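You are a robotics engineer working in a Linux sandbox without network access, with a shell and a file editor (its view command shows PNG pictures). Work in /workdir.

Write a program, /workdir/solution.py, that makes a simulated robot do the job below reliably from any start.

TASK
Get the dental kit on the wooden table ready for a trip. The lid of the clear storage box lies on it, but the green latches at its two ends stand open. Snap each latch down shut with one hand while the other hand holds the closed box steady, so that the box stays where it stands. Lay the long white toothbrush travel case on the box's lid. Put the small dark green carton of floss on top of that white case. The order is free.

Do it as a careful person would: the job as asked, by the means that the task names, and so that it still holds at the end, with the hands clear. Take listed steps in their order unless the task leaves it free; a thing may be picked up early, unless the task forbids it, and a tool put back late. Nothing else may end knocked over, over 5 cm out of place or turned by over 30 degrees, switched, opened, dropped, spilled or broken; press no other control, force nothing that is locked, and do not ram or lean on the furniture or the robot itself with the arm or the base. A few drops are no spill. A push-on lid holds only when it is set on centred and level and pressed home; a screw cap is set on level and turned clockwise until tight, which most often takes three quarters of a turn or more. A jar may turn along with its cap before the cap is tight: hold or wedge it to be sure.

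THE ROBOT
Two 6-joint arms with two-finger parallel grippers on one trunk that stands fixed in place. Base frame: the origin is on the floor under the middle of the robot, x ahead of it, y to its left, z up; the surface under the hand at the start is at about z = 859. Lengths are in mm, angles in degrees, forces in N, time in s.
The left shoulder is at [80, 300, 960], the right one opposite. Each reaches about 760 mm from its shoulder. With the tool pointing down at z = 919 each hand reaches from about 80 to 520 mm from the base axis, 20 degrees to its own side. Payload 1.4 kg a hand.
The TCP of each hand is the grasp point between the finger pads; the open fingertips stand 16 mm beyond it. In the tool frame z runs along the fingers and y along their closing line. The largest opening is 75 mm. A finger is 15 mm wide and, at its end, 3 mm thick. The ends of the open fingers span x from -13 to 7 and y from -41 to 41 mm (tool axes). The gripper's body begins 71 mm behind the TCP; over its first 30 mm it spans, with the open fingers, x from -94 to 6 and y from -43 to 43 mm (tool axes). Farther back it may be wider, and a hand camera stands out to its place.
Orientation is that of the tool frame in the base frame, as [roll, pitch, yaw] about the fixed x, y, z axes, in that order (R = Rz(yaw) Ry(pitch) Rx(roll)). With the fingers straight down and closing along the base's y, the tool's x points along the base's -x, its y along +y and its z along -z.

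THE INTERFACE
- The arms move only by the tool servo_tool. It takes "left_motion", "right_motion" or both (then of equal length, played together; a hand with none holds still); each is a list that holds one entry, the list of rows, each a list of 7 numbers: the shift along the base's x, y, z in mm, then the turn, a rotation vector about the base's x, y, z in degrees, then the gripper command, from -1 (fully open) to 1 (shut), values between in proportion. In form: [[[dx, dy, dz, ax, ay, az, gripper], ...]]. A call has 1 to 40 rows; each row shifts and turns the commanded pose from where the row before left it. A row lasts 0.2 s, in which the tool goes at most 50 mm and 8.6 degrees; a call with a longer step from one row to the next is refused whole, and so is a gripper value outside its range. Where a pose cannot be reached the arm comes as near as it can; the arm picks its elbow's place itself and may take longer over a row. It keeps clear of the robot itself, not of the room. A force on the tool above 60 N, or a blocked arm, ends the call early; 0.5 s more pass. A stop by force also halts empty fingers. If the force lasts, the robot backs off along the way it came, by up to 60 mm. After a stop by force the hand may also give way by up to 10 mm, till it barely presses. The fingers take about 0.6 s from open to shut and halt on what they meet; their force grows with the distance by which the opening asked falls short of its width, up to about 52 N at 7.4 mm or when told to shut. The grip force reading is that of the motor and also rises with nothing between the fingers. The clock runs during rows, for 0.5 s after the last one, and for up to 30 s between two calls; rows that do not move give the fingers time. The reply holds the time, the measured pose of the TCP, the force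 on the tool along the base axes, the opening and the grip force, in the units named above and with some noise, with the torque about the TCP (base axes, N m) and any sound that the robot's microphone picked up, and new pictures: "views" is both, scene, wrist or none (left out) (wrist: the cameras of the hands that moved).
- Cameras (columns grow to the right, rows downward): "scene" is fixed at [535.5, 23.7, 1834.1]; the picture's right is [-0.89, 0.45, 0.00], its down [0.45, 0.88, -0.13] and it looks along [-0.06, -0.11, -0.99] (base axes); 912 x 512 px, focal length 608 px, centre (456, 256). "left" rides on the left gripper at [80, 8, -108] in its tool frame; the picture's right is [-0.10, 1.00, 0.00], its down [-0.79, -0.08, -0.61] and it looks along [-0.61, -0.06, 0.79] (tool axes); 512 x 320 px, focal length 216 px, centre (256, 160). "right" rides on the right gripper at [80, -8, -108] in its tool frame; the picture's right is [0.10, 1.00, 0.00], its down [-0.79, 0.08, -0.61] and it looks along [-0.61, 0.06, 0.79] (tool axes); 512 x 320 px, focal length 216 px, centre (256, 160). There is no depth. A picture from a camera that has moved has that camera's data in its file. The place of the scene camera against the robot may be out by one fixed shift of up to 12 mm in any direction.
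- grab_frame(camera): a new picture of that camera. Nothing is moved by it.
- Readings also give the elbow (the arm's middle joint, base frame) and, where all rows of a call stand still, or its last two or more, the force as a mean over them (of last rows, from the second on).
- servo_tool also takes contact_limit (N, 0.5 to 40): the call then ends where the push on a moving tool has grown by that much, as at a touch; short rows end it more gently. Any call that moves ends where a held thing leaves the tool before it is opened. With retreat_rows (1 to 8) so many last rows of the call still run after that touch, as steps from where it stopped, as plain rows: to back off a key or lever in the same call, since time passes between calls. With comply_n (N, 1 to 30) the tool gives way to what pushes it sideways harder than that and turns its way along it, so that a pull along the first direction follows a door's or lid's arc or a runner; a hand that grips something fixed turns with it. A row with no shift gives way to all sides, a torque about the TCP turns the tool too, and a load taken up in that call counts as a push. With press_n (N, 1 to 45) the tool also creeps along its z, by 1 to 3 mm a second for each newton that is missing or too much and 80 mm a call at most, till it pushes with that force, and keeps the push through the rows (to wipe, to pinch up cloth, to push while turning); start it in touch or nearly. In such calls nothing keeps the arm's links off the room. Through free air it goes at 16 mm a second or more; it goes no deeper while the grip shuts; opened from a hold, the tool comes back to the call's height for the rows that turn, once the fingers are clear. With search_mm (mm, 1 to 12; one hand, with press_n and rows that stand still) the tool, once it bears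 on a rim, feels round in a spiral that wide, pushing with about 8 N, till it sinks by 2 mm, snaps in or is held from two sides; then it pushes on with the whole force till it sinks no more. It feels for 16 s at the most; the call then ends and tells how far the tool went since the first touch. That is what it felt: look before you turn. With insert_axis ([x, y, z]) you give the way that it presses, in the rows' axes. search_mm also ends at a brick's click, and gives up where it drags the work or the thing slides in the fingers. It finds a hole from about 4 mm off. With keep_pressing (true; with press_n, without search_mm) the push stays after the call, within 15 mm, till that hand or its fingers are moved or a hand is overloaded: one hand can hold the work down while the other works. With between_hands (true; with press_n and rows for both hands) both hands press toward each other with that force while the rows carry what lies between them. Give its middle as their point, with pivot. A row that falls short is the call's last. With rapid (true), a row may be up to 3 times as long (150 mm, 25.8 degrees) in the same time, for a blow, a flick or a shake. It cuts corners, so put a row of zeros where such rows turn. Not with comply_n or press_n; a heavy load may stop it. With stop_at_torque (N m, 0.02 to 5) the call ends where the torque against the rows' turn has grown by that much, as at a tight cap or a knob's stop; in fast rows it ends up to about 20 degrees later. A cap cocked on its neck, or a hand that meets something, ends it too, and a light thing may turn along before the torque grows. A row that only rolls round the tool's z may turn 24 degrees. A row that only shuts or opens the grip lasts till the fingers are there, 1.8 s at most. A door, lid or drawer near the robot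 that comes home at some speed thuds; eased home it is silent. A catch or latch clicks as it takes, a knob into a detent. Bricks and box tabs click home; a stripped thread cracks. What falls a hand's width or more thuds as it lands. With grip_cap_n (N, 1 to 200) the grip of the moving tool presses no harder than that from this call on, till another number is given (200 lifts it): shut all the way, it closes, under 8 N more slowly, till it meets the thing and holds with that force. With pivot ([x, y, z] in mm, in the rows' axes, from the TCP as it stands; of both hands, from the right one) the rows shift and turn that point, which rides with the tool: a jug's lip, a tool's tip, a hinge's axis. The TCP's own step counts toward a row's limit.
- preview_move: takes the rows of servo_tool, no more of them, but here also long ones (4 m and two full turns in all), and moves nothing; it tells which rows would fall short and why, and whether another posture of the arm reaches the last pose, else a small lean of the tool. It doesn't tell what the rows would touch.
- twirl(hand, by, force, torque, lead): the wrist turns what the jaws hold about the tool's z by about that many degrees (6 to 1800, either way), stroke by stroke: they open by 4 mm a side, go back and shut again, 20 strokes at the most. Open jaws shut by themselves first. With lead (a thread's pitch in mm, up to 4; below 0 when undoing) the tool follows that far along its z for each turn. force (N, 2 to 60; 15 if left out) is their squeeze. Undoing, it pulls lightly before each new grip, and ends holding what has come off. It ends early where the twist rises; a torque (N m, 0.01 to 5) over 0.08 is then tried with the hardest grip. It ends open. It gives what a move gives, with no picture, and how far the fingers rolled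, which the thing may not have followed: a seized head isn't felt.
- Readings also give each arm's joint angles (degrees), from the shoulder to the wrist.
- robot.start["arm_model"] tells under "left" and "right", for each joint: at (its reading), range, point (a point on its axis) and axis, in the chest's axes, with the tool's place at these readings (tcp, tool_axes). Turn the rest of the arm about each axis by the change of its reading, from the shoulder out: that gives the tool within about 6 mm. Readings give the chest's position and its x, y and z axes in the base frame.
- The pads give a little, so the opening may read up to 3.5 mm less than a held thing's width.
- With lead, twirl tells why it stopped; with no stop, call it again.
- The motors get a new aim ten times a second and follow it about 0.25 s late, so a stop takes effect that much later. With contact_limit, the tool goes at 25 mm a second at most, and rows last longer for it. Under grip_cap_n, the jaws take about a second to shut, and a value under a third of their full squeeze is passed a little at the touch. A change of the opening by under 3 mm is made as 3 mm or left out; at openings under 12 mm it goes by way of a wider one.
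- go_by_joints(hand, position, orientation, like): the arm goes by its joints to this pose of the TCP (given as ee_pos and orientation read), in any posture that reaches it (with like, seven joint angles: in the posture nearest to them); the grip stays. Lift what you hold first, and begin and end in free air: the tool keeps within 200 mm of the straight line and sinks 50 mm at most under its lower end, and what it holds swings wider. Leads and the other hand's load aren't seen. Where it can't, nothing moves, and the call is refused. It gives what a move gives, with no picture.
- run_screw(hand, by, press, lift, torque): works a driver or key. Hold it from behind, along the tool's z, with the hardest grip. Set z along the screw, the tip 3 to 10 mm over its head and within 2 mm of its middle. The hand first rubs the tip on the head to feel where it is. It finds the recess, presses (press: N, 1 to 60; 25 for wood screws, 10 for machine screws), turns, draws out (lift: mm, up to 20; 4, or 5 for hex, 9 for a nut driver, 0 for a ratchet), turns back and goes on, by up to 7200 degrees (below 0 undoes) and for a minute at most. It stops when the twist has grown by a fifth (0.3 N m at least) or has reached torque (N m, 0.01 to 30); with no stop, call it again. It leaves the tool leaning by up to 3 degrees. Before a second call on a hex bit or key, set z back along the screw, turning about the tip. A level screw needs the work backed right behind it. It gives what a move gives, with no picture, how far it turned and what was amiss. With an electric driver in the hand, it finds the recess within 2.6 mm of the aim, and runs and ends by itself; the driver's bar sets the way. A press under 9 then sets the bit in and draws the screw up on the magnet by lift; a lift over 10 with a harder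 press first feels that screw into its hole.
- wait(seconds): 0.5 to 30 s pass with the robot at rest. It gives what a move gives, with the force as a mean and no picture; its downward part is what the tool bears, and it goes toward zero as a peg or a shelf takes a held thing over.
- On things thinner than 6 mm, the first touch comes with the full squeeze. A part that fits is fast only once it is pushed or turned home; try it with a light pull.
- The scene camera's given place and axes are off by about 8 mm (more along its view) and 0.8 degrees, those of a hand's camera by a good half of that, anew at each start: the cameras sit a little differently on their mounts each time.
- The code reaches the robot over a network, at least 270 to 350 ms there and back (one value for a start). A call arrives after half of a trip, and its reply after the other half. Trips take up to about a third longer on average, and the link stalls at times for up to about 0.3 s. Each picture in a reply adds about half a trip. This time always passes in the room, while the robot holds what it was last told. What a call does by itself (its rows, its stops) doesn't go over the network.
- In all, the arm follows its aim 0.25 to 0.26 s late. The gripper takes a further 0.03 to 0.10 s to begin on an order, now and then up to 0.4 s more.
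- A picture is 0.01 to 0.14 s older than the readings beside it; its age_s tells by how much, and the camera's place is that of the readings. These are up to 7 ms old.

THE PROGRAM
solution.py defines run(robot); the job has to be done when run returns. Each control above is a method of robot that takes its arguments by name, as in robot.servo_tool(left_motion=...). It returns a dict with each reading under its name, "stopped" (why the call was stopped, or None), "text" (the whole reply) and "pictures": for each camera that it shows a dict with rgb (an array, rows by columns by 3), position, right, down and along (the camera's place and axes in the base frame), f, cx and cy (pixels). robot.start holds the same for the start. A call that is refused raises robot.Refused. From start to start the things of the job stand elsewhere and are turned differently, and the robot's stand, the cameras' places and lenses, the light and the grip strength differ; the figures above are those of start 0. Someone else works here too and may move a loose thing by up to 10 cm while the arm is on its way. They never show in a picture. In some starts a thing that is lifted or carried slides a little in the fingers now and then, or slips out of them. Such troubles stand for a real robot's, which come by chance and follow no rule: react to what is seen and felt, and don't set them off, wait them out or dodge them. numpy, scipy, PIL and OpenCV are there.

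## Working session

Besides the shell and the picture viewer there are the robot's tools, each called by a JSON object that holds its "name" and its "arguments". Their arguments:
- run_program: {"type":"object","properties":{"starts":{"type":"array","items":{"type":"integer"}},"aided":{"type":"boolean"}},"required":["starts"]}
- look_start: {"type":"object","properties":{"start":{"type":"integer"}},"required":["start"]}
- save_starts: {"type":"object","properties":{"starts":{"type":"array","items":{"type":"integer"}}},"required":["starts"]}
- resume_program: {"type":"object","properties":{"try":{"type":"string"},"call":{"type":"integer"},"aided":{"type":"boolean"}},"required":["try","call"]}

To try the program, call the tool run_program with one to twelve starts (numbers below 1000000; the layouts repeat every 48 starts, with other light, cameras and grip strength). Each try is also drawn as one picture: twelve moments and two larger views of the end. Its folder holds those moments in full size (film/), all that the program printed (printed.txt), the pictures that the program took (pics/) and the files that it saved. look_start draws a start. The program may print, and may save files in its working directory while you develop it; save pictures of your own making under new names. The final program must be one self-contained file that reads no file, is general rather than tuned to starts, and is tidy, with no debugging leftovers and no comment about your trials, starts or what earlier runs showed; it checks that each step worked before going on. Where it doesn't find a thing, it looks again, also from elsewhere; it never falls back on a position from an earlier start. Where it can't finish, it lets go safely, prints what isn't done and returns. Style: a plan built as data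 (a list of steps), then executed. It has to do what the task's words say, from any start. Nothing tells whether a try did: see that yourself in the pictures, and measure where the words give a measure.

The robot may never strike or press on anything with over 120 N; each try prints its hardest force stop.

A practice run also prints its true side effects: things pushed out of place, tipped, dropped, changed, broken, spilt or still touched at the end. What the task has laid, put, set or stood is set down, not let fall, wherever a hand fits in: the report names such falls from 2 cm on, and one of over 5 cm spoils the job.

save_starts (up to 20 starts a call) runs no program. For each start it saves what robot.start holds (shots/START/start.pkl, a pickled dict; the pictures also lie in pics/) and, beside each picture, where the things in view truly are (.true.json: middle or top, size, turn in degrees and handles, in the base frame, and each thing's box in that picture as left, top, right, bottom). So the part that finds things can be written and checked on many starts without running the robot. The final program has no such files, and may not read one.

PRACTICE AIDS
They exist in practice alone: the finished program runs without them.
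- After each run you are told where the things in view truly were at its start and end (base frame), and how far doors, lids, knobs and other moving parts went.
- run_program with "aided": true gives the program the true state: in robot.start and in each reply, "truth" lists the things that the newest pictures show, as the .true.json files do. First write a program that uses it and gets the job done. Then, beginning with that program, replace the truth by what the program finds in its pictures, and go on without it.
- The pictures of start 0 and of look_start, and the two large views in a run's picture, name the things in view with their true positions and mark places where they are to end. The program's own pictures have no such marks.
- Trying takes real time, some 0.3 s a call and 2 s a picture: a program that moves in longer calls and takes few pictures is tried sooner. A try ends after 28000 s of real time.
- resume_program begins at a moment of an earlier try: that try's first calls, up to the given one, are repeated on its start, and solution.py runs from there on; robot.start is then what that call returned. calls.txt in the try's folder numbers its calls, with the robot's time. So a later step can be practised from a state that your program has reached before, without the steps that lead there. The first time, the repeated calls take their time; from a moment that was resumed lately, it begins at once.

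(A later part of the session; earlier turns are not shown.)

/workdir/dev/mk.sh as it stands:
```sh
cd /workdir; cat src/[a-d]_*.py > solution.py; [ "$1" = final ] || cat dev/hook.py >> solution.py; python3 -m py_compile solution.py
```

```bash
cd /workdir && cat src/d_job.py
```

```text
# ---------------------------------------------------------------- the job

class Job:
    """The steps of the plan. Each checks its own result and raises Trouble if that is not right."""

    def __init__(self, robot):
        self.body = Body(robot)
        self.world = self.body.world
        self.planner = Planner(self.world)
        self.troubles = Trouble, robot.Refused
        self.done, self.stiff, self.unseen, self.taken_at = set(), set(), set(SIZES), {}
        self.lookouts = iter(LOOKOUTS * ATTEMPTS)
        # How the push and the hold are changed after a latch has failed to shut.
        self.deeper, self.slant = dict.fromkeys(LATCH_END, 0), dict.fromkeys(LATCH_END, 0)

    def travel(self, hand, goal, step=35):
        body = self.body
        body.follow(hand, self.planner.route(hand, body.true(hand), goal, body.openings[hand],
                                             body.true(OTHER[hand]))[1:], step)

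    def bring(self, hand, goal, opening):
        """Take an empty hand somewhere with its fingers as narrow as may be, and set their opening."""
        self.body.fingers(hand, min(opening, self.body.aim[hand]), grip_cap_n=NO_CAP)
        self.travel(hand, goal)
        if opening > self.body.aim[hand]:
            self.body.fingers(hand, opening)

    def shift(self, hand, goal, within=None):
        """Move a hand a short way to a place, turning it only as far as its reach needs."""
        arm, start = self.body.arms[hand], self.body.true(hand)
        tcp, axes = arm.pose(start)

        def cost(q):
            there, turned = arm.pose(q)
            return (norm(there - goal) / 2) ** 2 + 100 * ((turned - axes) ** 2).sum((1, 2)) + self.planner.strain(hand, q)

        end = minimise(cost, start, np.full(6, 2 + norm(goal - tcp) / 3), 1500, 12)[0]
        self.body.follow(hand, np.linspace(start, end, 4)[1:], 18, within)

    def rise(self, hand, height):
        """Lift a hand while drawing it back along its fingers."""
        tcp, axes = self.world.tool(hand, self.body.joints)
        self.shift(hand, tcp + height * unit(Z - axes[:, 2]))

    def parked(self, hand):
        return norm(self.body.joints[hand] - PARKED) < 5

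    def park(self, *hands):
        for hand in hands:
            if not self.parked(hand):
                self.travel(hand, PARKED + self.world.joint_error(hand))

    def look(self, hand, name, close_up):
        """Take a picture in which a thing must be found, where it was or anywhere else.
        Close up it may be hard to make out; the fingers then have to tell."""
        shot = self.body.shoot(hand)
        seen = self.world.observe(shot, [name])[name]
        if seen or (close_up and seen is None):
            return
        if not self.world.find(name, shot) and not close_up:
            raise Trouble(f"the {name} is not seen where it was")

    def view(self, hand, points, distance, seen_from=()):
        self.travel(hand, self.planner.view(hand, points, self.body.true(OTHER[hand]), distance, seen_from))
        return self.body.shoot(hand)

    def search(self, *needed):
        """See all things with the scene camera; for a needed one that it misses, look over the table with the hands."""
        def take_in(shot):
            seen = self.world.observe(shot, self.unseen)
            from_below = sorted(self.unseen, key=lambda name: (len(RAISED.get(name, ())), name))
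            self.unseen -= {name for name in from_below if seen.get(name) or self.world.find(name, shot)}

        self.park(*HANDS)
        self.unseen = set(SIZES)
        take_in(self.body.shoot("scene"))
        while self.unseen.intersection(needed):
            spot = next(self.lookouts, None)
            if not spot:
                raise Trouble(f"the {min(self.unseen.intersection(needed))} is nowhere to be seen")
            hand = "left" if spot[1] > 0 else "right"
            self.park(OTHER[hand])
            take_in(self.view(hand, [*spot, self.world.top("table")] + BRICK * [200, 200, 0], 330))

    def need(self, *names):
        if self.unseen.intersection(names):
            self.search(*names)

    def survey(self):
        """Find the things, and show them to each hand from two sides, which measures that arm's errors too."""
        world = self.world
        for hand in HANDS:
            if not self.parked(hand):
                self.rise(hand, 130)
        self.search("box", *CARRIED)
        for hand, arm in self.body.arms.items():
            name = min(CARRIED, key=lambda name: norm(world.block(name)[0] - arm.base))
            latch = min(LATCH_END, key=lambda latch: norm(world.hinge(latch)[0] - arm.base))
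            points = np.vstack([placed(BRICK * size, origin, axes)
                                for origin, axes, size in (world.block(name), world.plate(latch, 90))])
            eyes = []
            for _ in range(4):
                shot = self.view(hand, points, 270, eyes)
                seen = world.observe(shot, [name])
                eyes.append(world.camera(shot)[0])
                for other in SIZES:
                    if other not in seen or (other == name and not seen[name]):
                        world.find(other, shot)
                if len(eyes) > 1 and seen["box"]:
                    break
            self.park(hand)

    def stroke(self, way, *end):
        return self.planner.latch_stroke(way.pusher, way.latch, way.finger, way.push, *end)

    def hold_box(self, way):
        """Bring the pusher over the latch and set the holder down on the lid."""
        body, world, planner = self.body, self.world, self.planner
        if planner.arm_gap(way.pusher, self.stroke(way), body.true(way.holder)).min() < 50:
            self.park(way.holder)
        self.bring(way.pusher, self.stroke(way)[0], 75 * abs(way.finger))
        seen = [world.observe(body.shoot(way.pusher), ["box"])["box"]]
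        self.bring(way.holder, planner.lid_touch(way.holder, way.latch, way.hold)[0], 0)
        for hand in (way.holder, way.pusher):
            if hand == way.pusher:
                body.follow(hand, self.stroke(way)[1], 12)
            seen.append(world.observe(body.shoot(hand))["box"])
            if False in seen[-2:] and True not in seen[-2:]:
                raise Trouble("the box is not seen where it was")
        body.follow(way.holder, planner.lid_touch(way.holder, way.latch, way.hold)[1:], 10)
        for force in (7, 16):
            body.drive(body.pressing(way.holder, 0, -force * Z), 10)

    def start_latch(self, way):
        """Take the open latch down out of its detent, bearing on it harder if it holds the fingertip up."""
        body, arm = self.body, self.body.arms[way.pusher]
        _, above, touch, past = self.stroke(way)[:4]
        body.follow(way.pusher, above, 12, within=4)
        body.follow(way.pusher, [touch, past], 5)
        for force in (*DETENT_PUSHES, None):
            if body.place(way.pusher)[2] < arm.pose(past)[0][2] + 9:
                return
            if force:
                body.drive(body.pressing(way.pusher, way.finger, -force * Z), 8, rest=1, and_back=True)
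        raise Trouble("the latch does not fold")

    def fold_latch(self, way):
        """Fold the latch on till the fingertip lies against it. If that is too near the hinge,
        or a level finger too near the edge, draw it off and set it on again."""
        body, arm = self.body, self.body.arms[way.pusher]
        depth = np.interp(way.uprightness(), (0, 1), PUSH_DEPTHS) + self.deeper[way.latch]
        sunk = np.clip(arm.pose(self.stroke(way)[3])[0][2] - body.place(way.pusher)[2], 0, 5)
        body.follow(way.pusher, self.stroke(way, depth - sunk, 2)[4:], 3)
        goal, axes = arm.pose(self.stroke(way, depth, 2)[-1])
        off, lower = 18 * self.world.hinge(way.latch)[1][:, 1], 0
        for count in range(3):
            too_high = body.place(way.pusher)[2] - goal[2]
            if body.clicked or -2.5 - 40 * over(way.uprightness(), LEVEL) < too_high < 2.5:
                return
            if count:
                lower += np.clip(0.8 * too_high, -5, 5)
            detour = np.array([off + too_high * Z, off - lower * Z, -lower * Z])
            body.follow(way.pusher, arm.solve(goal + detour, axes), 4)

    def latch_forces(self, way, strength, utmost, table_grip):
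        """The pusher's and the holder's force, along one line so that the box is not turned. The holder
        bears down as hard as it can, and takes as much of the push as the table's grip does not."""
        body, axes = self.body, self.world.hinge(way.latch)[1]
        aside, apart, _ = (body.tip(way.pusher, way.finger) - body.tip(way.holder, 0)) @ axes
        line = unit(axes @ [np.clip(aside / apart, -0.2, 0.2), 1, 0])
        push = -strength * (line + 0.2 * Z)
        push /= max(1, body.wind_up(way.pusher, way.finger, push) / utmost)
        for down in range(HOLD_FORCE, 10, -1):
            against = np.clip(-push @ line / down - table_grip, 0, 1.5 * PAD_GRIP)
            hold = down * (against * line + self.slant[way.latch] - Z)
            if norm(hold) <= HOLD_FORCE * min(utmost, 1) and body.wind_up(way.holder, 0, hold) < min(utmost, 0.94):
                break
        return push, hold

    def push_latch(self, way, strength, utmost, table_grip):
        """One push with both hands. Tells whether the holder was moved, whose force then leans against that."""
        body, before = self.body, self.body.tip(way.holder, 0)
        push, hold = self.latch_forces(way, strength, utmost, table_grip)
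        lasting = (strength, utmost) == PUSHES[0]
        try:
            body.drive(body.pressing(way.pusher, way.finger, push, utmost) | body.pressing(way.holder, 0, hold, utmost),
                       15, rest=3, and_back=not lasting)
        except Trouble:
            if not body.clicked:
                raise
        crept = (body.tip(way.holder, 0) - before) * [1, 1, 0]
        if lasting or body.clicked or norm(crept) < 2.5:
            return False
        self.slant[way.latch] -= 0.1 * unit(crept)
        if norm(crept) > 12:
            raise Trouble("the hold on the box slips")
        return True

    def snap_latch(self, way):
        """Lean on the folded latch and give it ever harder pushes till it clicks. Before a push that asks
        too much of the holder's pads, gentle ones try out how much more the table bears."""
        body, axes = self.body, self.world.hinge(way.latch)[1]
        shut = body.arms[way.pusher].pose(self.stroke(way)[-1])[0] @ axes
        table_grip, at_its_limit, hardest, places = TABLE_GRIP, False, 0, []
        for strength, utmost in PUSHES if way.latch in self.stiff else PUSHES[:-1]:
            force = norm(self.latch_forces(way, strength, utmost, table_grip)[0])
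            if force < hardest + 1.5:
                continue
            hardest = force
            while places and not at_its_limit and not body.clicked and table_grip < PAD_GRIP:
                hold = self.latch_forces(way, strength, utmost, table_grip)[1] @ axes
                if hold[1] < -hold[2] * PAD_GRIP:
                    break
                table_grip += 0.05
                at_its_limit = self.push_latch(way, HOLD_FORCE * table_grip, 1, table_grip)
            if not body.clicked:
                self.push_latch(way, strength, utmost, table_grip)
            if body.clicked:
                return
            places.append(body.place(way.pusher) @ axes)
            (aside, _, up), beyond = places[-1] - places[0], shut[1] - places[-1][1]
            if up > 6 or abs(aside) > 20:
                self.deeper[way.latch] += 3
                raise Trouble("the finger slides off the latch")
            if way.uprightness() < LEVEL and beyond > 8 + len(places):
                self.deeper[way.latch] -= 3
                raise Trouble("the finger has gone under the latch")
        self.deeper[way.latch] += -3 if beyond > 8 else 3
        self.stiff.add(way.latch)
        raise Trouble("the latch has not clicked")

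    def leave_latch(self, way):
        """Ease off with both hands; take the pusher out and up, farther out if the latch catches it; let the box go."""
        body, outward = self.body, self.world.hinge(way.latch)[1][:, 1]
        body.drive(body.pressing(way.pusher, way.finger, 0 * Z) | body.pressing(way.holder, 0, -16 * Z), 20)
        touch = body.arms[way.pusher].pose(self.stroke(way)[-1])[0]
        for room in (12 if way.latch in self.done else 22, 30, 42):
            self.shift(way.pusher, touch + room * outward, within=4)
            self.shift(way.pusher, touch + room * outward + 60 * Z)
            if body.place(way.pusher)[2] > touch[2] + 42:
                break
        body.follow(way.holder, self.planner.lid_touch(way.holder, way.latch, way.hold)[::-1], 15)
        self.world.doubt("box", (2, 2, 0, 0, 0, 1))

    def shut_latch(self, latch):
        """One hand holds the box by its lid while the other folds the latch down and pushes till it clicks."""
        world = self.world
        if latch in self.done:
            return
        self.need("box")
        way = self.planner.latching(latch)
        self.hold_box(way)
        try:
            self.start_latch(way)
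            self.fold_latch(way)
            if not self.body.clicked:
                self.snap_latch(way)
            self.done.add(latch)
        finally:
            world.assume(world.at[latch], *((0, 2) if latch in self.done else (30, 30)))
            self.leave_latch(way)
        self.check_shut(latch)

    def check_shut(self, *latches):
        """Look at latches that have clicked, since one that springs back open clicks too."""
        self.park(*HANDS)
        afresh = deepcopy(self.world)
        afresh.find("box", self.body.shoot("scene"))
        for latch in latches:
            if afresh.get(latch)[0] > 70:
                self.done.discard(latch)
                self.world.assume(self.world.at[latch], 90, 10)
                raise Trouble("a latch stands open")

    def lies_on(self, name, target):
        """Whether a thing is believed to lie well inside the top of another."""
        origin, axes, size = self.world.block(target)
        offset = abs((self.world.block(name)[0] - origin) @ axes)[:2]
        return self.world.things[name].support == target and bool((offset < size[:2] * [0.3, 0.38]).all())

    def check_held(self, hand, name):
        _, axes, size = self.world.block(name)
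        if not (self.body.holds(hand) and -7 < self.body.openings[hand] - size[abs(axes[1]).argmax()] < ASKEW[name]):
            raise Trouble(f"the {name} is not squarely between the fingers")

    def reach_for(self, name, target):
        """Bring open fingers round a thing in a way that suits its target, looking on the way.
        Returns the hand, or None if the thing has been moved meanwhile."""
        body, world, planner = self.body, self.world, self.planner
        origin, axes, size = world.block(name)
        ways = [(hand, quarter) for hand, arm in body.arms.items() for quarter in range(4)
                if size[1 - quarter % 2] < 60 and arm.side * origin[1] < 120]
        (cost, row), hand, quarter = min(((planner.transfer(hand, name, target, quarter), hand, quarter)
                                          for hand, quarter in ways), key=lambda way: way[0][0])
        if cost > 1000:
            raise Trouble(f"the {name} cannot be reached")
        grip, opening = planner.grip(name, quarter, row)
        self.park(OTHER[hand])
        self.bring(hand, planner.taking(hand, name, grip)[0], opening)
        for stage in range(3):
            if stage:
                body.follow(hand, planner.taking(hand, name, grip)[1:stage + 1], 10, within=2)
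            self.look(hand, name, close_up=stage == 2)
            place, turn, shape = world.block(name)
            if norm(place - origin) > 8 or norm(np.cross(turn[0], axes[0])) > 0.1 or abs(shape[2] - size[2]) > 4:
                if stage:
                    self.rise(hand, 50)
                return None
            origin = place
        return hand

    def pick(self, name, target):
        """Take a thing and lift it; returns the hand."""
        body, world = self.body, self.world
        for count in range(5):
            hand = self.reach_for(name, target)
            if hand:
                break
            if name == "case" and not count:    # a hand's camera may not have its ends in view
                self.park(*HANDS)
                world.find(name, body.shoot("scene"))
        else:
            raise Trouble(f"the {name} does not stay in one place")
        _, axes, size = world.block(name)
        square = abs(world.tool(hand, body.joints)[1][:, 1] @ axes)
        self.taken_at[hand] = body.true(hand), world.things[name].support
        world.hold(name, hand, body.joints)
        if name in FRAIL and square.max() > np.cos(np.radians(4)):
            body.pinch(hand, size[square.argmax()])
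        else:       # this grip follows a thing that is taken askew and settles later
            body.fingers(hand, 0, grip_cap_n=GRIP_FORCE[name])
        self.check_held(hand, name)
        self.shift(hand, body.place(hand) + 12 * Z)
        body.follow(hand, self.planner.getting_clear(hand, body.true(hand), body.openings[hand], 40), 14)
        self.check_held(hand, name)
        return hand

    def release(self, hand, name, support):
        """Open the fingers from a thing that stands on its support, and draw the hand back."""
        body, world = self.body, self.world
        origin, axes, _ = world.block(name, None, body.joints)
        world.lay(name, support, origin, heading(axes[:, 1]) - 90, 4)
        body.fingers(hand, body.openings[hand] + 22)
        self.rise(hand, 60)

    def put(self, name, target):
        """Carry a thing over its target, lower it there and let go."""
        body, world, planner = self.body, self.world, self.planner
        self.need(name, target)
        if name in self.done and self.lies_on(name, target):
            return
        if target != "box" and not self.lies_on(target, "box"):
            raise Trouble(f"the {target} is not in its place")
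        hand = self.pick(name, target)

        def above(*heights):
            return planner.lowering(hand, name, target, row, heights)

        shot = body.shoot("scene")
        if world.observe(shot, [target])[target] is False:
            world.find(target, shot)
        row = planner.setting(hand, name, target)
        self.travel(hand, above(35)[0], 22)
        self.check_held(hand, name)
        world.observe(body.shoot(hand), [name])
        body.follow(hand, above(12), 6, within=2)
        world.observe(body.shoot(hand), [name])
        self.check_held(hand, name)
        body.follow(hand, above(10, -3), 4)
        self.check_held(hand, name)
        self.release(hand, name, target)
        self.done.add(name)
        self.search(name, target)
        if not self.lies_on(name, target):
            raise Trouble(f"the {name} does not lie well on the {target}")

    def withdraw(self):
        """With the hands parked, see once more that everything is as asked."""
        self.search("box", *CARRIED)
        self.check_shut(*LATCH_END)
        for name, target in (entry["args"] for entry in PLAN if entry["step"] == "put"):
            if not self.lies_on(name, target):
                raise Trouble(f"the {name} is not on the {target}")

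    def make_safe(self):
        """After trouble: stop pressing, put back what is still held, and take the hands away."""
        body, world = self.body, self.world
        body.drive({hand: [body.joints[hand]] for hand in HANDS}, 15, rest=4)
        for hand, arm in body.arms.items():
            name = next((name for name, thing in world.things.items() if thing.support == hand), None)
            if name:
                grasp, support = self.taken_at[hand]
                tcp, axes = arm.pose(grasp)
                if body.holds(hand) and norm(arm.pose(body.true(hand))[0] - tcp) > 8:
                    self.travel(hand, arm.solve(tcp + 15 * (Z - axes[:, 2]), axes), 20)
                    body.follow(hand, grasp, 5)
                self.release(hand, name, support)
            elif not self.parked(hand):
                self.rise(hand, 60)
        self.park(*HANDS)

    def attempt(self, step, *args):
        """Try a step a few times, making safe and looking afresh in between; returns what stood in its way."""
        for count in range(ATTEMPTS):
            self.planner.wariness = min(15 * count, 30)
            try:
                return step(*args)
            except self.troubles as trouble:
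                last, self.unseen = trouble, set(SIZES)
            for _ in range(ATTEMPTS):
                with suppress(*self.troubles):
                    self.make_safe()
                    break
        return last


def run(robot):
    job = Job(robot)
    for _ in range(PASSES):
        troubles = {entry["goal"]: job.attempt(getattr(job, entry["step"]), *entry.get("args", ())) for entry in PLAN}
        if not any(troubles.values()):
            return
    for goal, trouble in troubles.items():
        if trouble:
            print(f"Not done: {goal} ({trouble})")
```

```bash
cd /workdir && sh dev/mk.sh final && wc -l solution.py && grep -n -i "truth\|pickle\|open(\|dbg\|log" solution.py | head; awk 'length>124' solution.py | wc -l; python3 -m pyflakes solution.py 2>&1 | head; cp solution.py dev/final_082.py; rm -rf dev/src_082; cp -r src dev/src_082
```

```text
1537 solution.py
296:            self.likeness[name] = cv2.morphologyEx(like, cv2.MORPH_CLOSE, np.ones((5, 5)))
0
python3.13: No module named pyflakes
```

{"name": "run_program", "arguments": {"starts": [276,277,278,279,280,281,282,283,284,285,286,287]}}

```text
start 276: the program ran to its end; ended at 307 s after 115 calls; force stops 0; side effects: none; picture: runs/082_start276/film.png
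truly, at the start (base frame, mm): clear storage box middle [546.0, 10.0, 888.0], turned 105.0 degrees; clear box front latch middle [684.0, 42.0, 935.0], turned to 90.0 degrees (shut 0.0, open 90.0); clear box back latch middle [410.0, -31.0, 935.0], turned to 90.0 degrees (shut 0.0, open 90.0); toothbrush travel case middle [509.0, -247.0, 869.0], turned -101.0 degrees; clear box lid middle [546.0, 10.0, 928.0], turned 105.0 degrees; mint floss pack middle [556.0, 228.0, 863.0], turned 130.0 degrees; guest towel middle [627.0, -483.0, 853.0], its own corners [[374.0, -320.0, 853.0], [361.0, -611.0, 856.0], [863.0, -637.0, 853.0], [875.0, -345.0, 854.0]], 100% lying open; toothbrush middle [542.0, -22.0, 895.0], turned 105.0 degrees; throat lozenges pack middle [706.0, 255.0, 872.0], turned 179.0 degrees; floss picks box middle [507.0, 0.0, 872.0], turned 105.0 degrees; whitening strips box middle [610.0, 43.0, 872.0], turned 105.0 degrees; cotton scarf middle [651.0, 567.0, 853.0], its own corners [[402.0, 826.0, 853.0], [398.0, 330.0, 855.0], [897.0, 311.0, 853.0], [902.0, 808.0, 854.0]], 100% lying open; battery tester button middle [767.0, -199.0, 873.0], slid to -0.0 (shut 0.0, open 2.0); battery tester middle [784.0, -187.0, 864.0], turned -99.0 degrees; rechargeable battery middle [766.0, 121.0, 863.0], turned -95.0 degrees; rechargeable battery middle [765.0, 90.0, 863.0], turned -91.0 degrees
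truly, at the end (base frame, mm): clear storage box middle [547.0, 10.0, 888.0], turned 105.0 degrees; clear box front latch middle [677.0, 40.0, 916.0], turned to -0.0 degrees (shut 0.0, open 90.0); clear box back latch middle [419.0, -28.0, 916.0], turned to -0.0 degrees (shut 0.0, open 90.0); toothbrush travel case middle [539.0, 9.0, 950.0], turned -71.0 degrees; clear box lid middle [547.0, 10.0, 928.0], turned 105.0 degrees; mint floss pack middle [541.0, 7.0, 977.0], turned 178.0 degrees; guest towel middle [627.0, -483.0, 853.0], its own corners [[374.0, -320.0, 853.0], [361.0, -611.0, 856.0], [863.0, -637.0, 853.0], [875.0, -345.0, 854.0]], 100% lying open
truly, parts that move: clear box front latch turns from 0 (shut) to 90 (open) degrees: 90 at the start, -0 to 90 on the way, -0 at the end; clear box back latch turns from 0 (shut) to 90 (open) degrees: 90 at the start, -0 to 90 on the way, -0 at the end; battery tester button slides from 0 (shut) to 2 (open) mm: -0 at the start, -0 to -0 on the way, -0 at the end

start 277: the program ran to its end; ended at 300 s after 115 calls; force stops 0; side effects: none; picture: runs/082_start277/film.png
truly, at the start (base frame, mm): clear storage box middle [545.0, -79.0, 887.0], turned -108.0 degrees; clear box front latch middle [411.0, -31.0, 934.0], turned to 90.0 degrees (shut 0.0, open 90.0); clear box back latch middle [681.0, -118.0, 934.0], turned to 90.0 degrees (shut 0.0, open 90.0); toothbrush travel case middle [460.0, -286.0, 868.0], turned -121.0 degrees; clear box lid middle [545.0, -79.0, 928.0], turned -108.0 degrees; mint floss pack middle [522.0, 134.0, 862.0], turned -155.0 degrees; throat lozenges pack middle [591.0, 155.0, 873.0], turned 178.0 degrees; whitening strips box middle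 [473.0, -72.0, 871.0], turned -108.0 degrees; cotton scarf middle [647.0, 499.0, 853.0], its own corners [[402.0, 762.0, 853.0], [392.0, 265.0, 855.0], [891.0, 241.0, 853.0], [901.0, 738.0, 853.0]], 100% lying open; floss picks box middle [583.0, -91.0, 871.0], turned -108.0 degrees; toothbrush middle [565.0, -54.0, 895.0], turned -108.0 degrees; guest towel middle [612.0, -549.0, 853.0], its own corners [[361.0, -384.0, 853.0], [345.0, -675.0, 856.0], [846.0, -706.0, 853.0], [862.0, -415.0, 854.0]], 100% lying open; rechargeable battery middle [757.0, 53.0, 863.0], turned -96.0 degrees
truly, at the end (base frame, mm): clear storage box middle [545.0, -79.0, 887.0], turned -108.0 degrees; clear box front latch middle [420.0, -33.0, 916.0], turned to -0.0 degrees (shut 0.0, open 90.0); clear box back latch middle [673.0, -115.0, 916.0], turned to -0.0 degrees (shut 0.0, open 90.0); toothbrush travel case middle [533.0, -65.0, 950.0], turned -103.0 degrees; clear box lid middle [545.0, -79.0, 928.0], turned -108.0 degrees; mint floss pack middle [531.0, -66.0, 976.0], turned 154.0 degrees; guest towel middle [612.0, -549.0, 853.0], its own corners [[361.0, -384.0, 853.0], [345.0, -675.0, 856.0], [846.0, -706.0, 853.0], [862.0, -415.0, 854.0]], 100% lying open; whitening strips box middle [474.0, -72.0, 871.0], turned -108.0 degrees; cotton scarf middle [647.0, 499.0, 853.0], its own corners [[402.0, 762.0, 853.0], [392.0, 265.0, 855.0], [891.0, 241.0, 853.0], [901.0, 738.0, 853.0]], 100% lying open; throat lozenges pack middle [591.0, 155.0, 873.0], turned 178.0 degrees
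truly, parts that move: clear box front latch turns from 0 (shut) to 90 (open) degrees: 90 at the start, -0 to 90 on the way, -0 at the end; clear box back latch turns from 0 (shut) to 90 (open) degrees: 90 at the start, -0 to 90 on the way, -0 at the end; battery tester button slides from 0 (shut) to 2 (open) mm: -0 at the start, -0 to -0 on the way, -0 at the end

start 278: the program ran to its end; ended at 294 s after 115 calls; force stops 0; side effects: none; picture: runs/082_start278/film.png
truly, at the start (base frame, mm): clear storage box middle [530.0, 157.0, 902.0], turned 115.0 degrees; clear box front latch middle [660.0, 213.0, 949.0], turned to 90.0 degrees (shut 0.0, open 90.0); clear box back latch middle [404.0, 92.0, 949.0], turned to 90.0 degrees (shut 0.0, open 90.0); toothbrush travel case middle [518.0, -107.0, 884.0], turned -114.0 degrees; clear box lid middle [530.0, 157.0, 943.0], turned 115.0 degrees; mint floss pack middle [484.0, 320.0, 876.0], turned 50.0 degrees; floss picks box middle [494.0, 140.0, 886.0], turned 115.0 degrees; whitening strips box middle [587.0, 201.0, 886.0], turned 115.0 degrees; toothbrush middle [532.0, 125.0, 910.0], turned 115.0 degrees; throat lozenges pack middle [631.0, 357.0, 887.0], turned -175.0 degrees; rechargeable battery middle [756.0, 235.0, 878.0], turned -89.0 degrees; rechargeable battery middle [758.0, 204.0, 878.0], turned -85.0 degrees; guest towel middle [683.0, -380.0, 868.0], its own corners [[413.0, -245.0, 868.0], [432.0, -536.0, 870.0], [933.0, -508.0, 868.0], [915.0, -216.0, 869.0]], 100% lying open; rechargeable battery middle [761.0, 173.0, 878.0], turned -81.0 degrees; battery dish middle [762.0, 158.0, 876.0], turned -85.0 degrees; rechargeable battery middle [763.0, 143.0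, 878.0], turned -89.0 degrees
truly, at the end (base frame, mm): clear storage box middle [529.0, 157.0, 902.0], turned 116.0 degrees; clear box front latch middle [651.0, 209.0, 930.0], turned to -0.0 degrees (shut 0.0, open 90.0); clear box back latch middle [411.0, 95.0, 930.0], turned to -0.0 degrees (shut 0.0, open 90.0); toothbrush travel case middle [515.0, 136.0, 965.0], turned -52.0 degrees; clear box lid middle [529.0, 157.0, 943.0], turned 116.0 degrees; mint floss pack middle [517.0, 139.0, 991.0], turned 21.0 degrees; floss picks box middle [493.0, 139.0, 886.0], turned 116.0 degrees; throat lozenges pack middle [631.0, 357.0, 887.0], turned -175.0 degrees; toothbrush middle [531.0, 124.0, 910.0], turned 116.0 degrees; whitening strips box middle [586.0, 200.0, 886.0], turned 116.0 degrees; guest towel middle [683.0, -380.0, 868.0], its own corners [[413.0, -245.0, 868.0], [432.0, -536.0, 870.0], [933.0, -508.0, 868.0], [915.0, -216.0, 869.0]], 100% lying open
truly, parts that move: clear box front latch turns from 0 (shut) to 90 (open) degrees: 90 at the start, -0 to 90 on the way, -0 at the end; clear box back latch turns from 0 (shut) to 90 (open) degrees: 90 at the start, -0 to 90 on the way, -0 at the end; battery tester button slides from 0 (shut) to 2 (open) mm: -0 at the start, -0 to -0 on the way, -0 at the end

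start 279: the program ran to its end; ended at 301 s after 114 calls; force stops 0; side effects: none; picture: runs/082_start279/film.png
truly, at the start (base frame, mm): clear storage box middle [581.0, 3.0, 886.0], turned -173.0 degrees; clear box front latch middle [569.0, 144.0, 934.0], turned to 90.0 degrees (shut 0.0, open 90.0); clear box back latch middle [604.0, -137.0, 934.0], turned to 90.0 degrees (shut 0.0, open 90.0); toothbrush travel case middle [723.0, -242.0, 868.0], turned 88.0 degrees; clear box lid middle [581.0, 3.0, 927.0], turned -173.0 degrees; mint floss pack middle [531.0, 220.0, 861.0], turned -41.0 degrees; whitening strips box middle [558.0, 71.0, 870.0], turned -173.0 degrees; throat lozenges pack middle [677.0, 209.0, 873.0], turned -178.0 degrees; floss picks box middle [586.0, -37.0, 870.0], turned -173.0 degrees; toothbrush middle [612.0, -5.0, 894.0], turned -173.0 degrees; cotton scarf middle [742.0, 522.0, 852.0], its own corners [[480.0, 768.0, 852.0], [502.0, 271.0, 854.0], [1002.0, 280.0, 852.0], [980.0, 776.0, 852.0]], 100% lying open; guest towel middle [775.0, -527.0, 852.0], its own corners [[513.0, -378.0, 852.0], [516.0, -670.0, 855.0], [1018.0, -668.0, 852.0], [1016.0, -377.0, 853.0]], 100% lying open
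truly, at the end (base frame, mm): clear storage box middle [582.0, 3.0, 886.0], turned -173.0 degrees; clear box front latch middle [571.0, 136.0, 915.0], turned to -0.0 degrees (shut 0.0, open 90.0); clear box back latch middle [603.0, -128.0, 915.0], turned to -0.0 degrees (shut 0.0, open 90.0); toothbrush travel case middle [568.0, 14.0, 949.0], turned 162.0 degrees; clear box lid middle [582.0, 3.0, 927.0], turned -173.0 degrees; mint floss pack middle [569.0, 10.0, 976.0], turned -58.0 degrees
truly, parts that move: clear box front latch turns from 0 (shut) to 90 (open) degrees: 90 at the start, -0 to 90 on the way, -0 at the end; clear box back latch turns from 0 (shut) to 90 (open) degrees: 90 at the start, -0 to 90 on the way, -0 at the end; battery tester button slides from 0 (shut) to 2 (open) mm: -0 at the start, -0 to -0 on the way, -0 at the end

start 280: the program ran to its end; ended at 338 s after 128 calls; force stops 0; side effects: none; picture: runs/082_start280/film.png
truly, at the start (base frame, mm): clear storage box middle [482.0, -54.0, 888.0], turned 107.0 degrees; clear box front latch middle [619.0, -18.0, 935.0], turned to 90.0 degrees (shut 0.0, open 90.0); clear box back latch middle [348.0, -100.0, 935.0], turned to 90.0 degrees (shut 0.0, open 90.0); toothbrush travel case middle [512.0, -294.0, 869.0], turned 98.0 degrees; clear box lid middle [482.0, -54.0, 929.0], turned 107.0 degrees; mint floss pack middle [418.0, 138.0, 863.0], turned 79.0 degrees; throat lozenges pack middle [561.0, 146.0, 874.0], turned 174.0 degrees; toothbrush middle [479.0, -87.0, 896.0], turned 107.0 degrees; floss picks box middle [443.0, -66.0, 872.0], turned 107.0 degrees; guest towel middle [536.0, -532.0, 854.0], its own corners [[297.0,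 -350.0, 854.0], [261.0, -639.0, 857.0], [759.0, -705.0, 854.0], [795.0, -415.0, 855.0]], 100% lying open; battery tester button middle [698.0, -261.0, 873.0], slid to -0.0 (shut 0.0, open 2.0); whitening strips box middle [544.0, -20.0, 872.0], turned 107.0 degrees; battery tester middle [716.0, -250.0, 864.0], turned -104.0 degrees; cotton scarf middle [644.0, 511.0, 854.0], its own corners [[417.0, 790.0, 854.0], [373.0, 296.0, 856.0], [869.0, 237.0, 854.0], [913.0, 732.0, 854.0]], 100% lying open; rechargeable battery middle [707.0, -96.0, 864.0], turned -92.0 degrees; rechargeable battery middle [710.0, -65.0, 864.0], turned -96.0 degrees
truly, at the end (base frame, mm): clear storage box middle [481.0, -53.0, 888.0], turned 107.0 degrees; clear box front latch middle [610.0, -20.0, 917.0], turned to -0.0 degrees (shut 0.0, open 90.0); clear box back latch middle [355.0, -96.0, 917.0], turned to -0.0 degrees (shut 0.0, open 90.0); toothbrush travel case middle [423.0, -78.0, 950.0], turned 108.0 degrees; clear box lid middle [481.0, -53.0, 929.0], turned 107.0 degrees; mint floss pack middle [424.0, -76.0, 976.0], turned -164.0 degrees; guest towel middle [536.0, -532.0, 854.0], its own corners [[297.0, -350.0, 854.0], [261.0, -639.0, 857.0], [759.0, -705.0, 854.0], [795.0, -415.0, 855.0]], 100% lying open; toothbrush middle [478.0, -85.0, 896.0], turned 107.0 degrees; floss picks box middle [443.0, -65.0, 872.0], turned 107.0 degrees; throat lozenges pack middle [561.0, 146.0, 874.0], turned 174.0 degrees; cotton scarf middle [644.0, 511.0, 854.0], its own corners [[417.0, 790.0, 854.0], [373.0, 296.0, 856.0], [869.0, 237.0, 854.0], [913.0, 732.0, 854.0]], 100% lying open
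truly, parts that move: clear box front latch turns from 0 (shut) to 90 (open) degrees: 90 at the start, -0 to 90 on the way, -0 at the end; clear box back latch turns from 0 (shut) to 90 (open) degrees: 90 at the start, 0 to 90 on the way, -0 at the end; battery tester button slides from 0 (shut) to 2 (open) mm: -0 at the start, -0 to -0 on the way, -0 at the end

start 281: the program ran to its end; ended at 317 s after 122 calls; force stops 0; side effects: none; picture: runs/082_start281/film.png
truly, at the start (base frame, mm): clear storage box middle [519.0, 76.0, 901.0], turned -108.0 degrees; clear box front latch middle [386.0, 125.0, 948.0], turned to 90.0 degrees (shut 0.0, open 90.0); clear box back latch middle [655.0, 36.0, 948.0], turned to 90.0 degrees (shut 0.0, open 90.0); toothbrush travel case middle [503.0, -173.0, 882.0], turned -89.0 degrees; clear box lid middle [519.0, 76.0, 941.0], turned -108.0 degrees; mint floss pack middle [495.0, 321.0, 875.0], turned 24.0 degrees; throat lozenges pack middle [603.0, 290.0, 885.0], turned -178.0 degrees; whitening strips box middle [448.0, 83.0, 885.0], turned -108.0 degrees; toothbrush middle [540.0, 100.0, 908.0], turned -108.0 degrees; floss picks box middle [557.0, 63.0, 885.0], turned -108.0 degrees; guest towel middle [678.0, -402.0, 866.0], its own corners [[415.0, -256.0, 866.0], [422.0, -548.0, 869.0], [923.0, -540.0, 866.0], [917.0, -248.0, 867.0]], 100% lying open; rechargeable battery middle [776.0, 209.0, 876.0], turned -92.0 degrees; rechargeable battery middle [778.0, 178.0, 876.0], turned -88.0 degrees; rechargeable battery middle [779.0, 147.0, 876.0], turned -84.0 degrees; cotton scarf middle [632.0, 646.0, 866.0], its own corners [[367.0, 889.0, 866.0], [395.0, 393.0, 868.0], [895.0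, 408.0, 866.0], [867.0, 904.0, 867.0]], 100% lying open; battery dish middle [780.0, 131.0, 875.0], turned -88.0 degrees
truly, at the end (base frame, mm): clear storage box middle [520.0, 74.0, 901.0], turned -108.0 degrees; clear box front latch middle [395.0, 120.0, 929.0], turned to -0.0 degrees (shut 0.0, open 90.0); clear box back latch middle [648.0, 37.0, 929.0], turned to -0.0 degrees (shut 0.0, open 90.0); toothbrush travel case middle [518.0, 75.0, 963.0], turned -82.0 degrees; clear box lid middle [520.0, 74.0, 941.0], turned -108.0 degrees; mint floss pack middle [516.0, 74.0, 989.0], turned 0.0 degrees; throat lozenges pack middle [603.0, 290.0, 885.0], turned -178.0 degrees; whitening strips box middle [449.0, 82.0, 885.0], turned -108.0 degrees; toothbrush middle [541.0, 99.0, 908.0], turned -108.0 degrees; guest towel middle [678.0, -402.0, 866.0], its own corners [[415.0, -256.0, 866.0], [422.0, -548.0, 869.0], [923.0, -540.0, 866.0], [917.0, -248.0, 867.0]], 100% lying open
truly, parts that move: clear box front latch turns from 0 (shut) to 90 (open) degrees: 90 at the start, -0 to 90 on the way, -0 at the end; clear box back latch turns from 0 (shut) to 90 (open) degrees: 90 at the start, -0 to 90 on the way, -0 at the end; battery tester button slides from 0 (shut) to 2 (open) mm: -0 at the start, -0 to -0 on the way, -0 at the end

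start 282: the program ran to its end; ended at 427 s after 157 calls; force stops 0; side effects: none; picture: runs/082_start282/film.png
truly, at the start (base frame, mm): clear storage box middle [619.0, 191.0, 892.0], turned -175.0 degrees; clear box front latch middle [611.0, 333.0, 939.0], turned to 90.0 degrees (shut 0.0, open 90.0); clear box back latch middle [638.0, 51.0, 939.0], turned to 90.0 degrees (shut 0.0, open 90.0); toothbrush travel case middle [649.0, -17.0, 873.0], turned 95.0 degrees; clear box lid middle [619.0, 191.0, 933.0], turned -175.0 degrees; mint floss pack middle [499.0, 264.0, 866.0], turned 84.0 degrees; whitening strips box middle [598.0, 259.0, 876.0], turned -175.0 degrees; throat lozenges pack middle [598.0, 358.0, 877.0], turned -175.0 degrees; floss picks box middle [623.0, 151.0, 876.0], turned -175.0 degrees; toothbrush middle [650.0, 182.0, 899.0], turned -175.0 degrees; guest towel middle [683.0, -376.0, 857.0], its own corners [[412.0, -244.0, 858.0], [434.0, -535.0, 860.0], [935.0, -501.0, 858.0], [913.0, -210.0, 858.0]], 100% lying open; rechargeable battery middle [749.0, 239.0, 868.0], turned -89.0 degrees; rechargeable battery middle [752.0, 209.0, 868.0], turned -85.0 degrees; rechargeable battery middle [755.0, 178.0, 868.0], turned -81.0 degrees; battery dish middle [757.0, 162.0, 866.0], turned -85.0 degrees; rechargeable battery middle [758.0, 147.0, 868.0], turned -89.0 degrees
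truly, at the end (base frame, mm): clear storage box middle [614.0, 196.0, 892.0], turned -178.0 degrees; clear box front latch middle [615.0, 329.0, 920.0], turned to -0.0 degrees (shut 0.0, open 90.0); clear box back latch middle [623.0, 63.0, 920.0], turned to -0.0 degrees (shut 0.0, open 90.0); toothbrush travel case middle [625.0, 229.0, 955.0], turned 19.0 degrees; clear box lid middle [614.0, 196.0, 933.0], turned -178.0 degrees; mint floss pack middle [624.0, 236.0, 981.0], turned 95.0 degrees; throat lozenges pack middle [598.0, 358.0, 877.0], turned -175.0 degrees; whitening strips box middle [597.0, 266.0, 876.0], turned -178.0 degrees
truly, parts that move: clear box front latch turns from 0 (shut) to 90 (open) degrees: 90 at the start, 0 to 90 on the way, -0 at the end; clear box back latch turns from 0 (shut) to 90 (open) degrees: 90 at the start, -0 to 90 on the way, -0 at the end; battery tester button slides from 0 (shut) to 2 (open) mm: -0 at the start, -0 to -0 on the way, -0 at the end

start 283: the program ran to its end; ended at 307 s after 114 calls; force stops 0; side effects: none; picture: runs/082_start283/film.png
truly, at the start (base frame, mm): clear storage box middle [559.0, 87.0, 902.0], turned 117.0 degrees; clear box front latch middle [687.0, 147.0, 950.0], turned to 90.0 degrees (shut 0.0, open 90.0); clear box back latch middle [435.0, 18.0, 950.0], turned to 90.0 degrees (shut 0.0, open 90.0); toothbrush travel case middle [534.0, -129.0, 884.0], turned -79.0 degrees; clear box lid middle [559.0, 87.0, 943.0], turned 117.0 degrees; mint floss pack middle [538.0, 296.0, 877.0], turned 126.0 degrees; floss picks box middle [524.0, 69.0, 886.0], turned 117.0 degrees; guest towel middle [705.0, -396.0, 868.0], its own corners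 [[436.0, -260.0, 868.0], [454.0, -551.0, 871.0], [955.0, -525.0, 868.0], [938.0, -233.0, 869.0]], 100% lying open; whitening strips box middle [615.0, 132.0, 886.0], turned 117.0 degrees; toothbrush middle [562.0, 55.0, 910.0], turned 117.0 degrees; throat lozenges pack middle [697.0, 345.0, 889.0], turned -175.0 degrees
truly, at the end (base frame, mm): clear storage box middle [558.0, 87.0, 902.0], turned 117.0 degrees; clear box front latch middle [678.0, 144.0, 931.0], turned to -0.0 degrees (shut 0.0, open 90.0); clear box back latch middle [442.0, 22.0, 931.0], turned to -0.0 degrees (shut 0.0, open 90.0); toothbrush travel case middle [548.0, 77.0, 965.0], turned -59.0 degrees; clear box lid middle [558.0, 87.0, 943.0], turned 117.0 degrees; mint floss pack middle [545.0, 73.0, 991.0], turned -169.0 degrees; floss picks box middle [522.0, 69.0, 886.0], turned 117.0 degrees
truly, parts that move: clear box front latch turns from 0 (shut) to 90 (open) degrees: 90 at the start, -0 to 90 on the way, -0 at the end; clear box back latch turns from 0 (shut) to 90 (open) degrees: 90 at the start, -0 to 90 on the way, -0 at the end; battery tester button slides from 0 (shut) to 2 (open) mm: -0 at the start, -0 to -0 on the way, -0 at the end

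start 284: the program ran to its end; ended at 423 s after 165 calls; force stops 0; side effects: none; picture: runs/082_start284/film.png
truly, at the start (base frame, mm): clear storage box middle [486.0, -89.0, 891.0], turned 96.0 degrees; clear box front latch middle [627.0, -79.0, 938.0], turned to 90.0 degrees (shut 0.0, open 90.0); clear box back latch middle [346.0, -109.0, 938.0], turned to 90.0 degrees (shut 0.0, open 90.0); toothbrush travel case middle [535.0, -262.0, 873.0], turned -92.0 degrees; clear box lid middle [486.0, -89.0, 932.0], turned 96.0 degrees; mint floss pack middle [411.0, 115.0, 865.0], turned -20.0 degrees; toothbrush middle [477.0, -120.0, 899.0], turned 96.0 degrees; floss picks box middle [446.0, -93.0, 875.0], turned 96.0 degrees; throat lozenges pack middle [624.0, 155.0, 877.0], turned 175.0 degrees; whitening strips box middle [554.0, -67.0, 875.0], turned 96.0 degrees; cotton scarf middle [635.0, 465.0, 856.0], its own corners [[405.0, 741.0, 857.0], [367.0, 246.0, 858.0], [864.0, 194.0, 857.0], [902.0, 689.0, 857.0]], 100% lying open; battery tester button middle [700.0, -306.0, 876.0], slid to -0.0 (shut 0.0, open 2.0); guest towel middle [542.0, -580.0, 857.0], its own corners [[300.0, -400.0, 857.0], [268.0, -690.0, 859.0], [767.0, -749.0, 857.0], [799.0, -459.0, 858.0]], 100% lying open; battery tester middle [718.0, -295.0, 867.0], turned -103.0 degrees; rechargeable battery middle [706.0, -141.0, 867.0], turned -91.0 degrees; rechargeable battery middle [709.0, -110.0, 867.0], turned -95.0 degrees
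truly, at the end (base frame, mm): clear storage box middle [484.0, -88.0, 891.0], turned 97.0 degrees; clear box front latch middle [617.0, -77.0, 919.0], turned to -0.0 degrees (shut 0.0, open 90.0); clear box back latch middle [353.0, -108.0, 919.0], turned to -0.0 degrees (shut 0.0, open 90.0); toothbrush travel case middle [474.0, -88.0, 954.0], turned -82.0 degrees; clear box lid middle [484.0, -88.0, 932.0], turned 97.0 degrees; mint floss pack middle [478.0, -89.0, 981.0], turned -15.0 degrees; guest towel middle [542.0, -580.0, 857.0], its own corners [[300.0, -400.0, 857.0], [268.0, -690.0, 859.0], [767.0, -749.0, 857.0], [799.0, -459.0, 858.0]], 100% lying open; toothbrush middle [476.0, -119.0, 899.0], turned 97.0 degrees; floss picks box middle [444.0, -92.0, 875.0], turned 97.0 degrees; cotton scarf middle [635.0, 465.0, 856.0], its own corners [[405.0, 741.0, 857.0], [367.0, 246.0, 858.0], [864.0, 194.0, 857.0], [902.0, 689.0, 857.0]], 100% lying open
truly, parts that move: clear box front latch turns from 0 (shut) to 90 (open) degrees: 90 at the start, -0 to 90 on the way, -0 at the end; clear box back latch turns from 0 (shut) to 90 (open) degrees: 90 at the start, -0 to 90 on the way, -0 at the end; battery tester button slides from 0 (shut) to 2 (open) mm: -0 at the start, -0 to -0 on the way, -0 at the end

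start 285: the program ran to its end; ended at 402 s after 149 calls; force stops 0; side effects: none; picture: runs/082_start285/film.png
truly, at the start (base frame, mm): clear storage box middle [530.0, 79.0, 887.0], turned 107.0 degrees; clear box front latch middle [667.0, 114.0, 935.0], turned to 90.0 degrees (shut 0.0, open 90.0); clear box back latch middle [396.0, 33.0, 935.0], turned to 90.0 degrees (shut 0.0, open 90.0); toothbrush travel case middle [565.0, -182.0, 869.0], turned 61.0 degrees; clear box lid middle [530.0, 79.0, 928.0], turned 107.0 degrees; mint floss pack middle [440.0, 271.0, 862.0], turned 175.0 degrees; throat lozenges pack middle [538.0, 253.0, 873.0], turned -175.0 degrees; floss picks box middle [492.0, 67.0, 871.0], turned 107.0 degrees; whitening strips box middle [593.0, 113.0, 871.0], turned 107.0 degrees; toothbrush middle [527.0, 46.0, 895.0], turned 107.0 degrees; cotton scarf middle [608.0, 571.0, 853.0], its own corners [[332.0, 801.0, 853.0], [383.0, 307.0, 855.0], [881.0, 345.0, 853.0], [831.0, 839.0, 853.0]], 100% lying open; guest towel middle [703.0, -474.0, 853.0], its own corners [[433.0, -341.0, 853.0], [453.0, -631.0, 856.0], [954.0, -601.0, 853.0], [934.0, -310.0, 854.0]], 100% lying open; rechargeable battery middle [772.0, 141.0, 863.0], turned -89.0 degrees; rechargeable battery middle [775.0, 110.0, 863.0], turned -85.0 degrees; battery tester button middle [809.0, -176.0, 872.0], slid to -0.0 (shut 0.0, open 2.0); rechargeable battery middle [778.0, 79.0, 863.0], turned -81.0 degrees
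truly, at the end (base frame, mm): clear storage box middle [532.0, 80.0, 887.0], turned 107.0 degrees; clear box front latch middle [661.0, 114.0, 916.0], turned to -0.0 degrees (shut 0.0, open 90.0); clear box back latch middle [406.0, 36.0, 916.0], turned to -0.0 degrees (shut 0.0, open 90.0); toothbrush travel case middle [524.0, 69.0, 950.0], turned 116.0 degrees; clear box lid middle [532.0, 80.0, 928.0], turned 107.0 degrees; mint floss pack middle [525.0, 71.0, 977.0], turned -170.0 degrees; throat lozenges pack middle [538.0, 253.0, 873.0], turned -175.0 degrees; cotton scarf middle [608.0, 571.0, 853.0], its own corners [[332.0, 801.0, 853.0], [383.0, 307.0, 855.0], [881.0, 345.0, 853.0], [831.0, 839.0, 853.0]], 100% lying open; floss picks box middle [494.0, 68.0, 871.0], turned 107.0 degrees
truly, parts that move: clear box front latch turns from 0 (shut) to 90 (open) degrees: 90 at the start, -0 to 90 on the way, -0 at the end; clear box back latch turns from 0 (shut) to 90 (open) degrees: 90 at the start, -0 to 90 on the way, -0 at the end; battery tester button slides from 0 (shut) to 2 (open) mm: -0 at the start, -0 to -0 on the way, -0 at the end

start 286: the program ran to its end; ended at 288 s after 116 calls; force stops 0; side effects: none; picture: runs/082_start286/film.png
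truly, at the start (base frame, mm): clear storage box middle [482.0, 43.0, 886.0], turned 133.0 degrees; clear box front latch middle [590.0, 136.0, 933.0], turned to 90.0 degrees (shut 0.0, open 90.0); clear box back latch middle [381.0, -56.0, 933.0], turned to 90.0 degrees (shut 0.0, open 90.0); toothbrush travel case middle [481.0, -169.0, 867.0], turned -76.0 degrees; clear box lid middle [482.0, 43.0, 927.0], turned 133.0 degrees; mint floss pack middle [418.0, 212.0, 861.0], turned 179.0 degrees; throat lozenges pack middle [580.0, 256.0, 872.0], turned -176.0 degrees; whitening strips box middle [524.0, 102.0, 870.0], turned 133.0 degrees; floss picks box middle [453.0, 16.0, 870.0], turned 133.0 degrees; guest towel middle [679.0, -413.0, 852.0], its own corners [[410.0, -277.0, 852.0], [427.0, -568.0, 854.0], [929.0, -543.0, 852.0], [912.0, -251.0, 853.0]], 100% lying open; toothbrush middle [494.0, 13.0, 894.0], turned 133.0 degrees; rechargeable battery middle [755.0, 201.0, 862.0], turned -90.0 degrees; rechargeable battery middle [757.0, 170.0, 862.0], turned -86.0 degrees; cotton scarf middle [595.0, 633.0, 851.0], its own corners [[322.0, 866.0, 852.0], [368.0, 371.0, 853.0], [866.0, 404.0, 852.0], [820.0, 898.0, 852.0]], 100% lying open; rechargeable battery middle [760.0, 139.0, 862.0], turned -82.0 degrees; battery dish middle [761.0, 123.0, 860.0], turned -86.0 degrees
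truly, at the end (base frame, mm): clear storage box middle [482.0, 43.0, 886.0], turned 133.0 degrees; clear box front latch middle [584.0, 129.0, 914.0], turned to -0.0 degrees (shut 0.0, open 90.0); clear box back latch middle [388.0, -51.0, 914.0], turned to -0.0 degrees (shut 0.0, open 90.0); toothbrush travel case middle [486.0, 40.0, 949.0], turned -47.0 degrees; clear box lid middle [482.0, 43.0, 927.0], turned 133.0 degrees; mint floss pack middle [489.0, 41.0, 975.0], turned -164.0 degrees; throat lozenges pack middle [580.0, 256.0, 872.0], turned -176.0 degrees; whitening strips box middle [524.0, 101.0, 870.0], turned 133.0 degrees; cotton scarf middle [595.0, 633.0, 851.0], its own corners [[322.0, 866.0, 852.0], [368.0, 371.0, 853.0], [866.0, 404.0, 852.0], [820.0, 898.0, 852.0]], 100% lying open
truly, parts that move: clear box front latch turns from 0 (shut) to 90 (open) degrees: 90 at the start, -0 to 90 on the way, -0 at the end; clear box back latch turns from 0 (shut) to 90 (open) degrees: 90 at the start, -0 to 90 on the way, -0 at the end; battery tester button slides from 0 (shut) to 2 (open) mm: -0 at the start, -0 to -0 on the way, -0 at the end

start 287: the program ran to its end; ended at 446 s after 160 calls; force stops 0; side effects: none; picture: runs/082_start287/film.png
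truly, at the start (base frame, mm): clear storage box middle [519.0, 65.0, 903.0], turned -104.0 degrees; clear box front latch middle [383.0, 104.0, 950.0], turned to 90.0 degrees (shut 0.0, open 90.0); clear box back latch middle [658.0, 36.0, 950.0], turned to 90.0 degrees (shut 0.0, open 90.0); toothbrush travel case middle [565.0, -188.0, 884.0], turned 161.0 degrees; clear box lid middle [519.0, 65.0, 944.0], turned -104.0 degrees; mint floss pack middle [462.0, 248.0, 877.0], turned -103.0 degrees; throat lozenges pack middle [539.0, 223.0, 889.0], turned 176.0 degrees; whitening strips box middle [447.0, 68.0, 887.0], turned -104.0 degrees; toothbrush middle [538.0, 91.0, 910.0], turned -104.0 degrees; floss picks box middle [558.0, 55.0, 887.0], turned -104.0 degrees; guest towel middle [586.0, -522.0, 868.0], its own corners [[342.0, -346.0, 869.0], [314.0, -636.0, 871.0], [813.0, -688.0, 869.0], [841.0, -397.0, 869.0]], 100% lying open; cotton scarf middle [665.0, 525.0, 868.0], its own corners [[431.0, 797.0, 869.0], [400.0, 302.0, 870.0], [897.0, 257.0, 869.0], [928.0, 752.0, 869.0]], 100% lying open; battery tester button middle [741.0, -245.0, 888.0], slid to -0.0 (shut 0.0, open 2.0)
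truly, at the end (base frame, mm): clear storage box middle [517.0, 67.0, 903.0], turned -104.0 degrees; clear box front latch middle [389.0, 104.0, 931.0], turned to -0.0 degrees (shut 0.0, open 90.0); clear box back latch middle [647.0, 40.0, 931.0], turned to -0.0 degrees (shut 0.0, open 90.0); toothbrush travel case middle [513.0, 73.0, 965.0], turned 90.0 degrees; clear box lid middle [517.0, 67.0, 944.0], turned -104.0 degrees; mint floss pack middle [505.0, 71.0, 991.0], turned -157.0 degrees; throat lozenges pack middle [539.0, 223.0, 889.0], turned 176.0 degrees; guest towel middle [586.0, -522.0, 868.0], its own corners [[342.0, -346.0, 869.0], [314.0, -636.0, 871.0], [813.0, -688.0, 869.0], [841.0, -397.0, 869.0]], 100% lying open; whitening strips box middle [445.0, 70.0, 887.0], turned -104.0 degrees; toothbrush middle [536.0, 93.0, 910.0], turned -104.0 degrees
truly, parts that move: clear box front latch turns from 0 (shut) to 90 (open) degrees: 90 at the start, -0 to 90 on the way, -0 at the end; clear box back latch turns from 0 (shut) to 90 (open) degrees: 90 at the start, -0 to 90 on the way, -0 at the end; battery tester button slides from 0 (shut) to 2 (open) mm: -0 at the start, -0 to -0 on the way, -0 at the end
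```

```bash
cd /workdir && for s in 276 277 278 279 280 281 282 283 284 285 286 287; do echo "$s: $(cat runs/082_start$s/printed.txt | head -3)"; done; ls runs/082_start280 runs/082_start280/pics | head -80; cat dev/rep.py | head -60
```

```text
276: 
277: 
278: 
279: 
280: 
281: 
282: 
283: 
284: 
285: 
286: 
287: 
runs/082_start280:
calls.txt
film
film.png
pics
printed.txt
solution.py

runs/082_start280/pics:
000_left.json
000_left.png
000_right.json
000_right.png
000_scene.json
000_scene.png
006_scene.json
006_scene.png
009_left.json
009_left.png
011_left.json
011_left.png
015_right.json
015_right.png
018_right.json
018_right.png
023_left.json
023_left.png
028_right.json
028_right.png
030_left.json
030_left.png
054_scene.json
054_scene.png
058_right.json
058_right.png
062_left.json
062_left.png
065_right.json
065_right.png
088_scene.json
088_scene.png
093_right.json
093_right.png
096_right.json
096_right.png
098_right.json
098_right.png
103_scene.json
103_scene.png
105_right.json
105_right.png
109_right.json
109_right.png
115_scene.json
115_scene.png
117_left.json
117_left.png
120_right.json
120_right.png
124_left.json
124_left.png
129_left.json
129_left.png
132_left.json
132_left.png
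136_left.json
136_left.png
143_scene.json
143_scene.png
145_left.json
145_left.png
149_left.json
149_left.png
155_scene.json
155_scene.png
156_scene.json
156_scene.png
157_scene.json
157_scene.png
from tk import *
import re
for r in sys.argv[1:]:
    d=rdir(r); L=open(d+'/log.txt').read().split('\n'); o=[]
    for l in L:
        if 'ended early' in l: continue
        if l.startswith(('TROUBLE','END','   #')) or 'Error' in l:
            l=re.sub(r"None |approached as far as the arm can: row \d+ |TROUBLE |[\[\]'\"]|heard: |; the commanded pose.*",'',l.strip()); o.append(l[:130])
    print('==',d[14:],*o[:12],sep=' | ')
```

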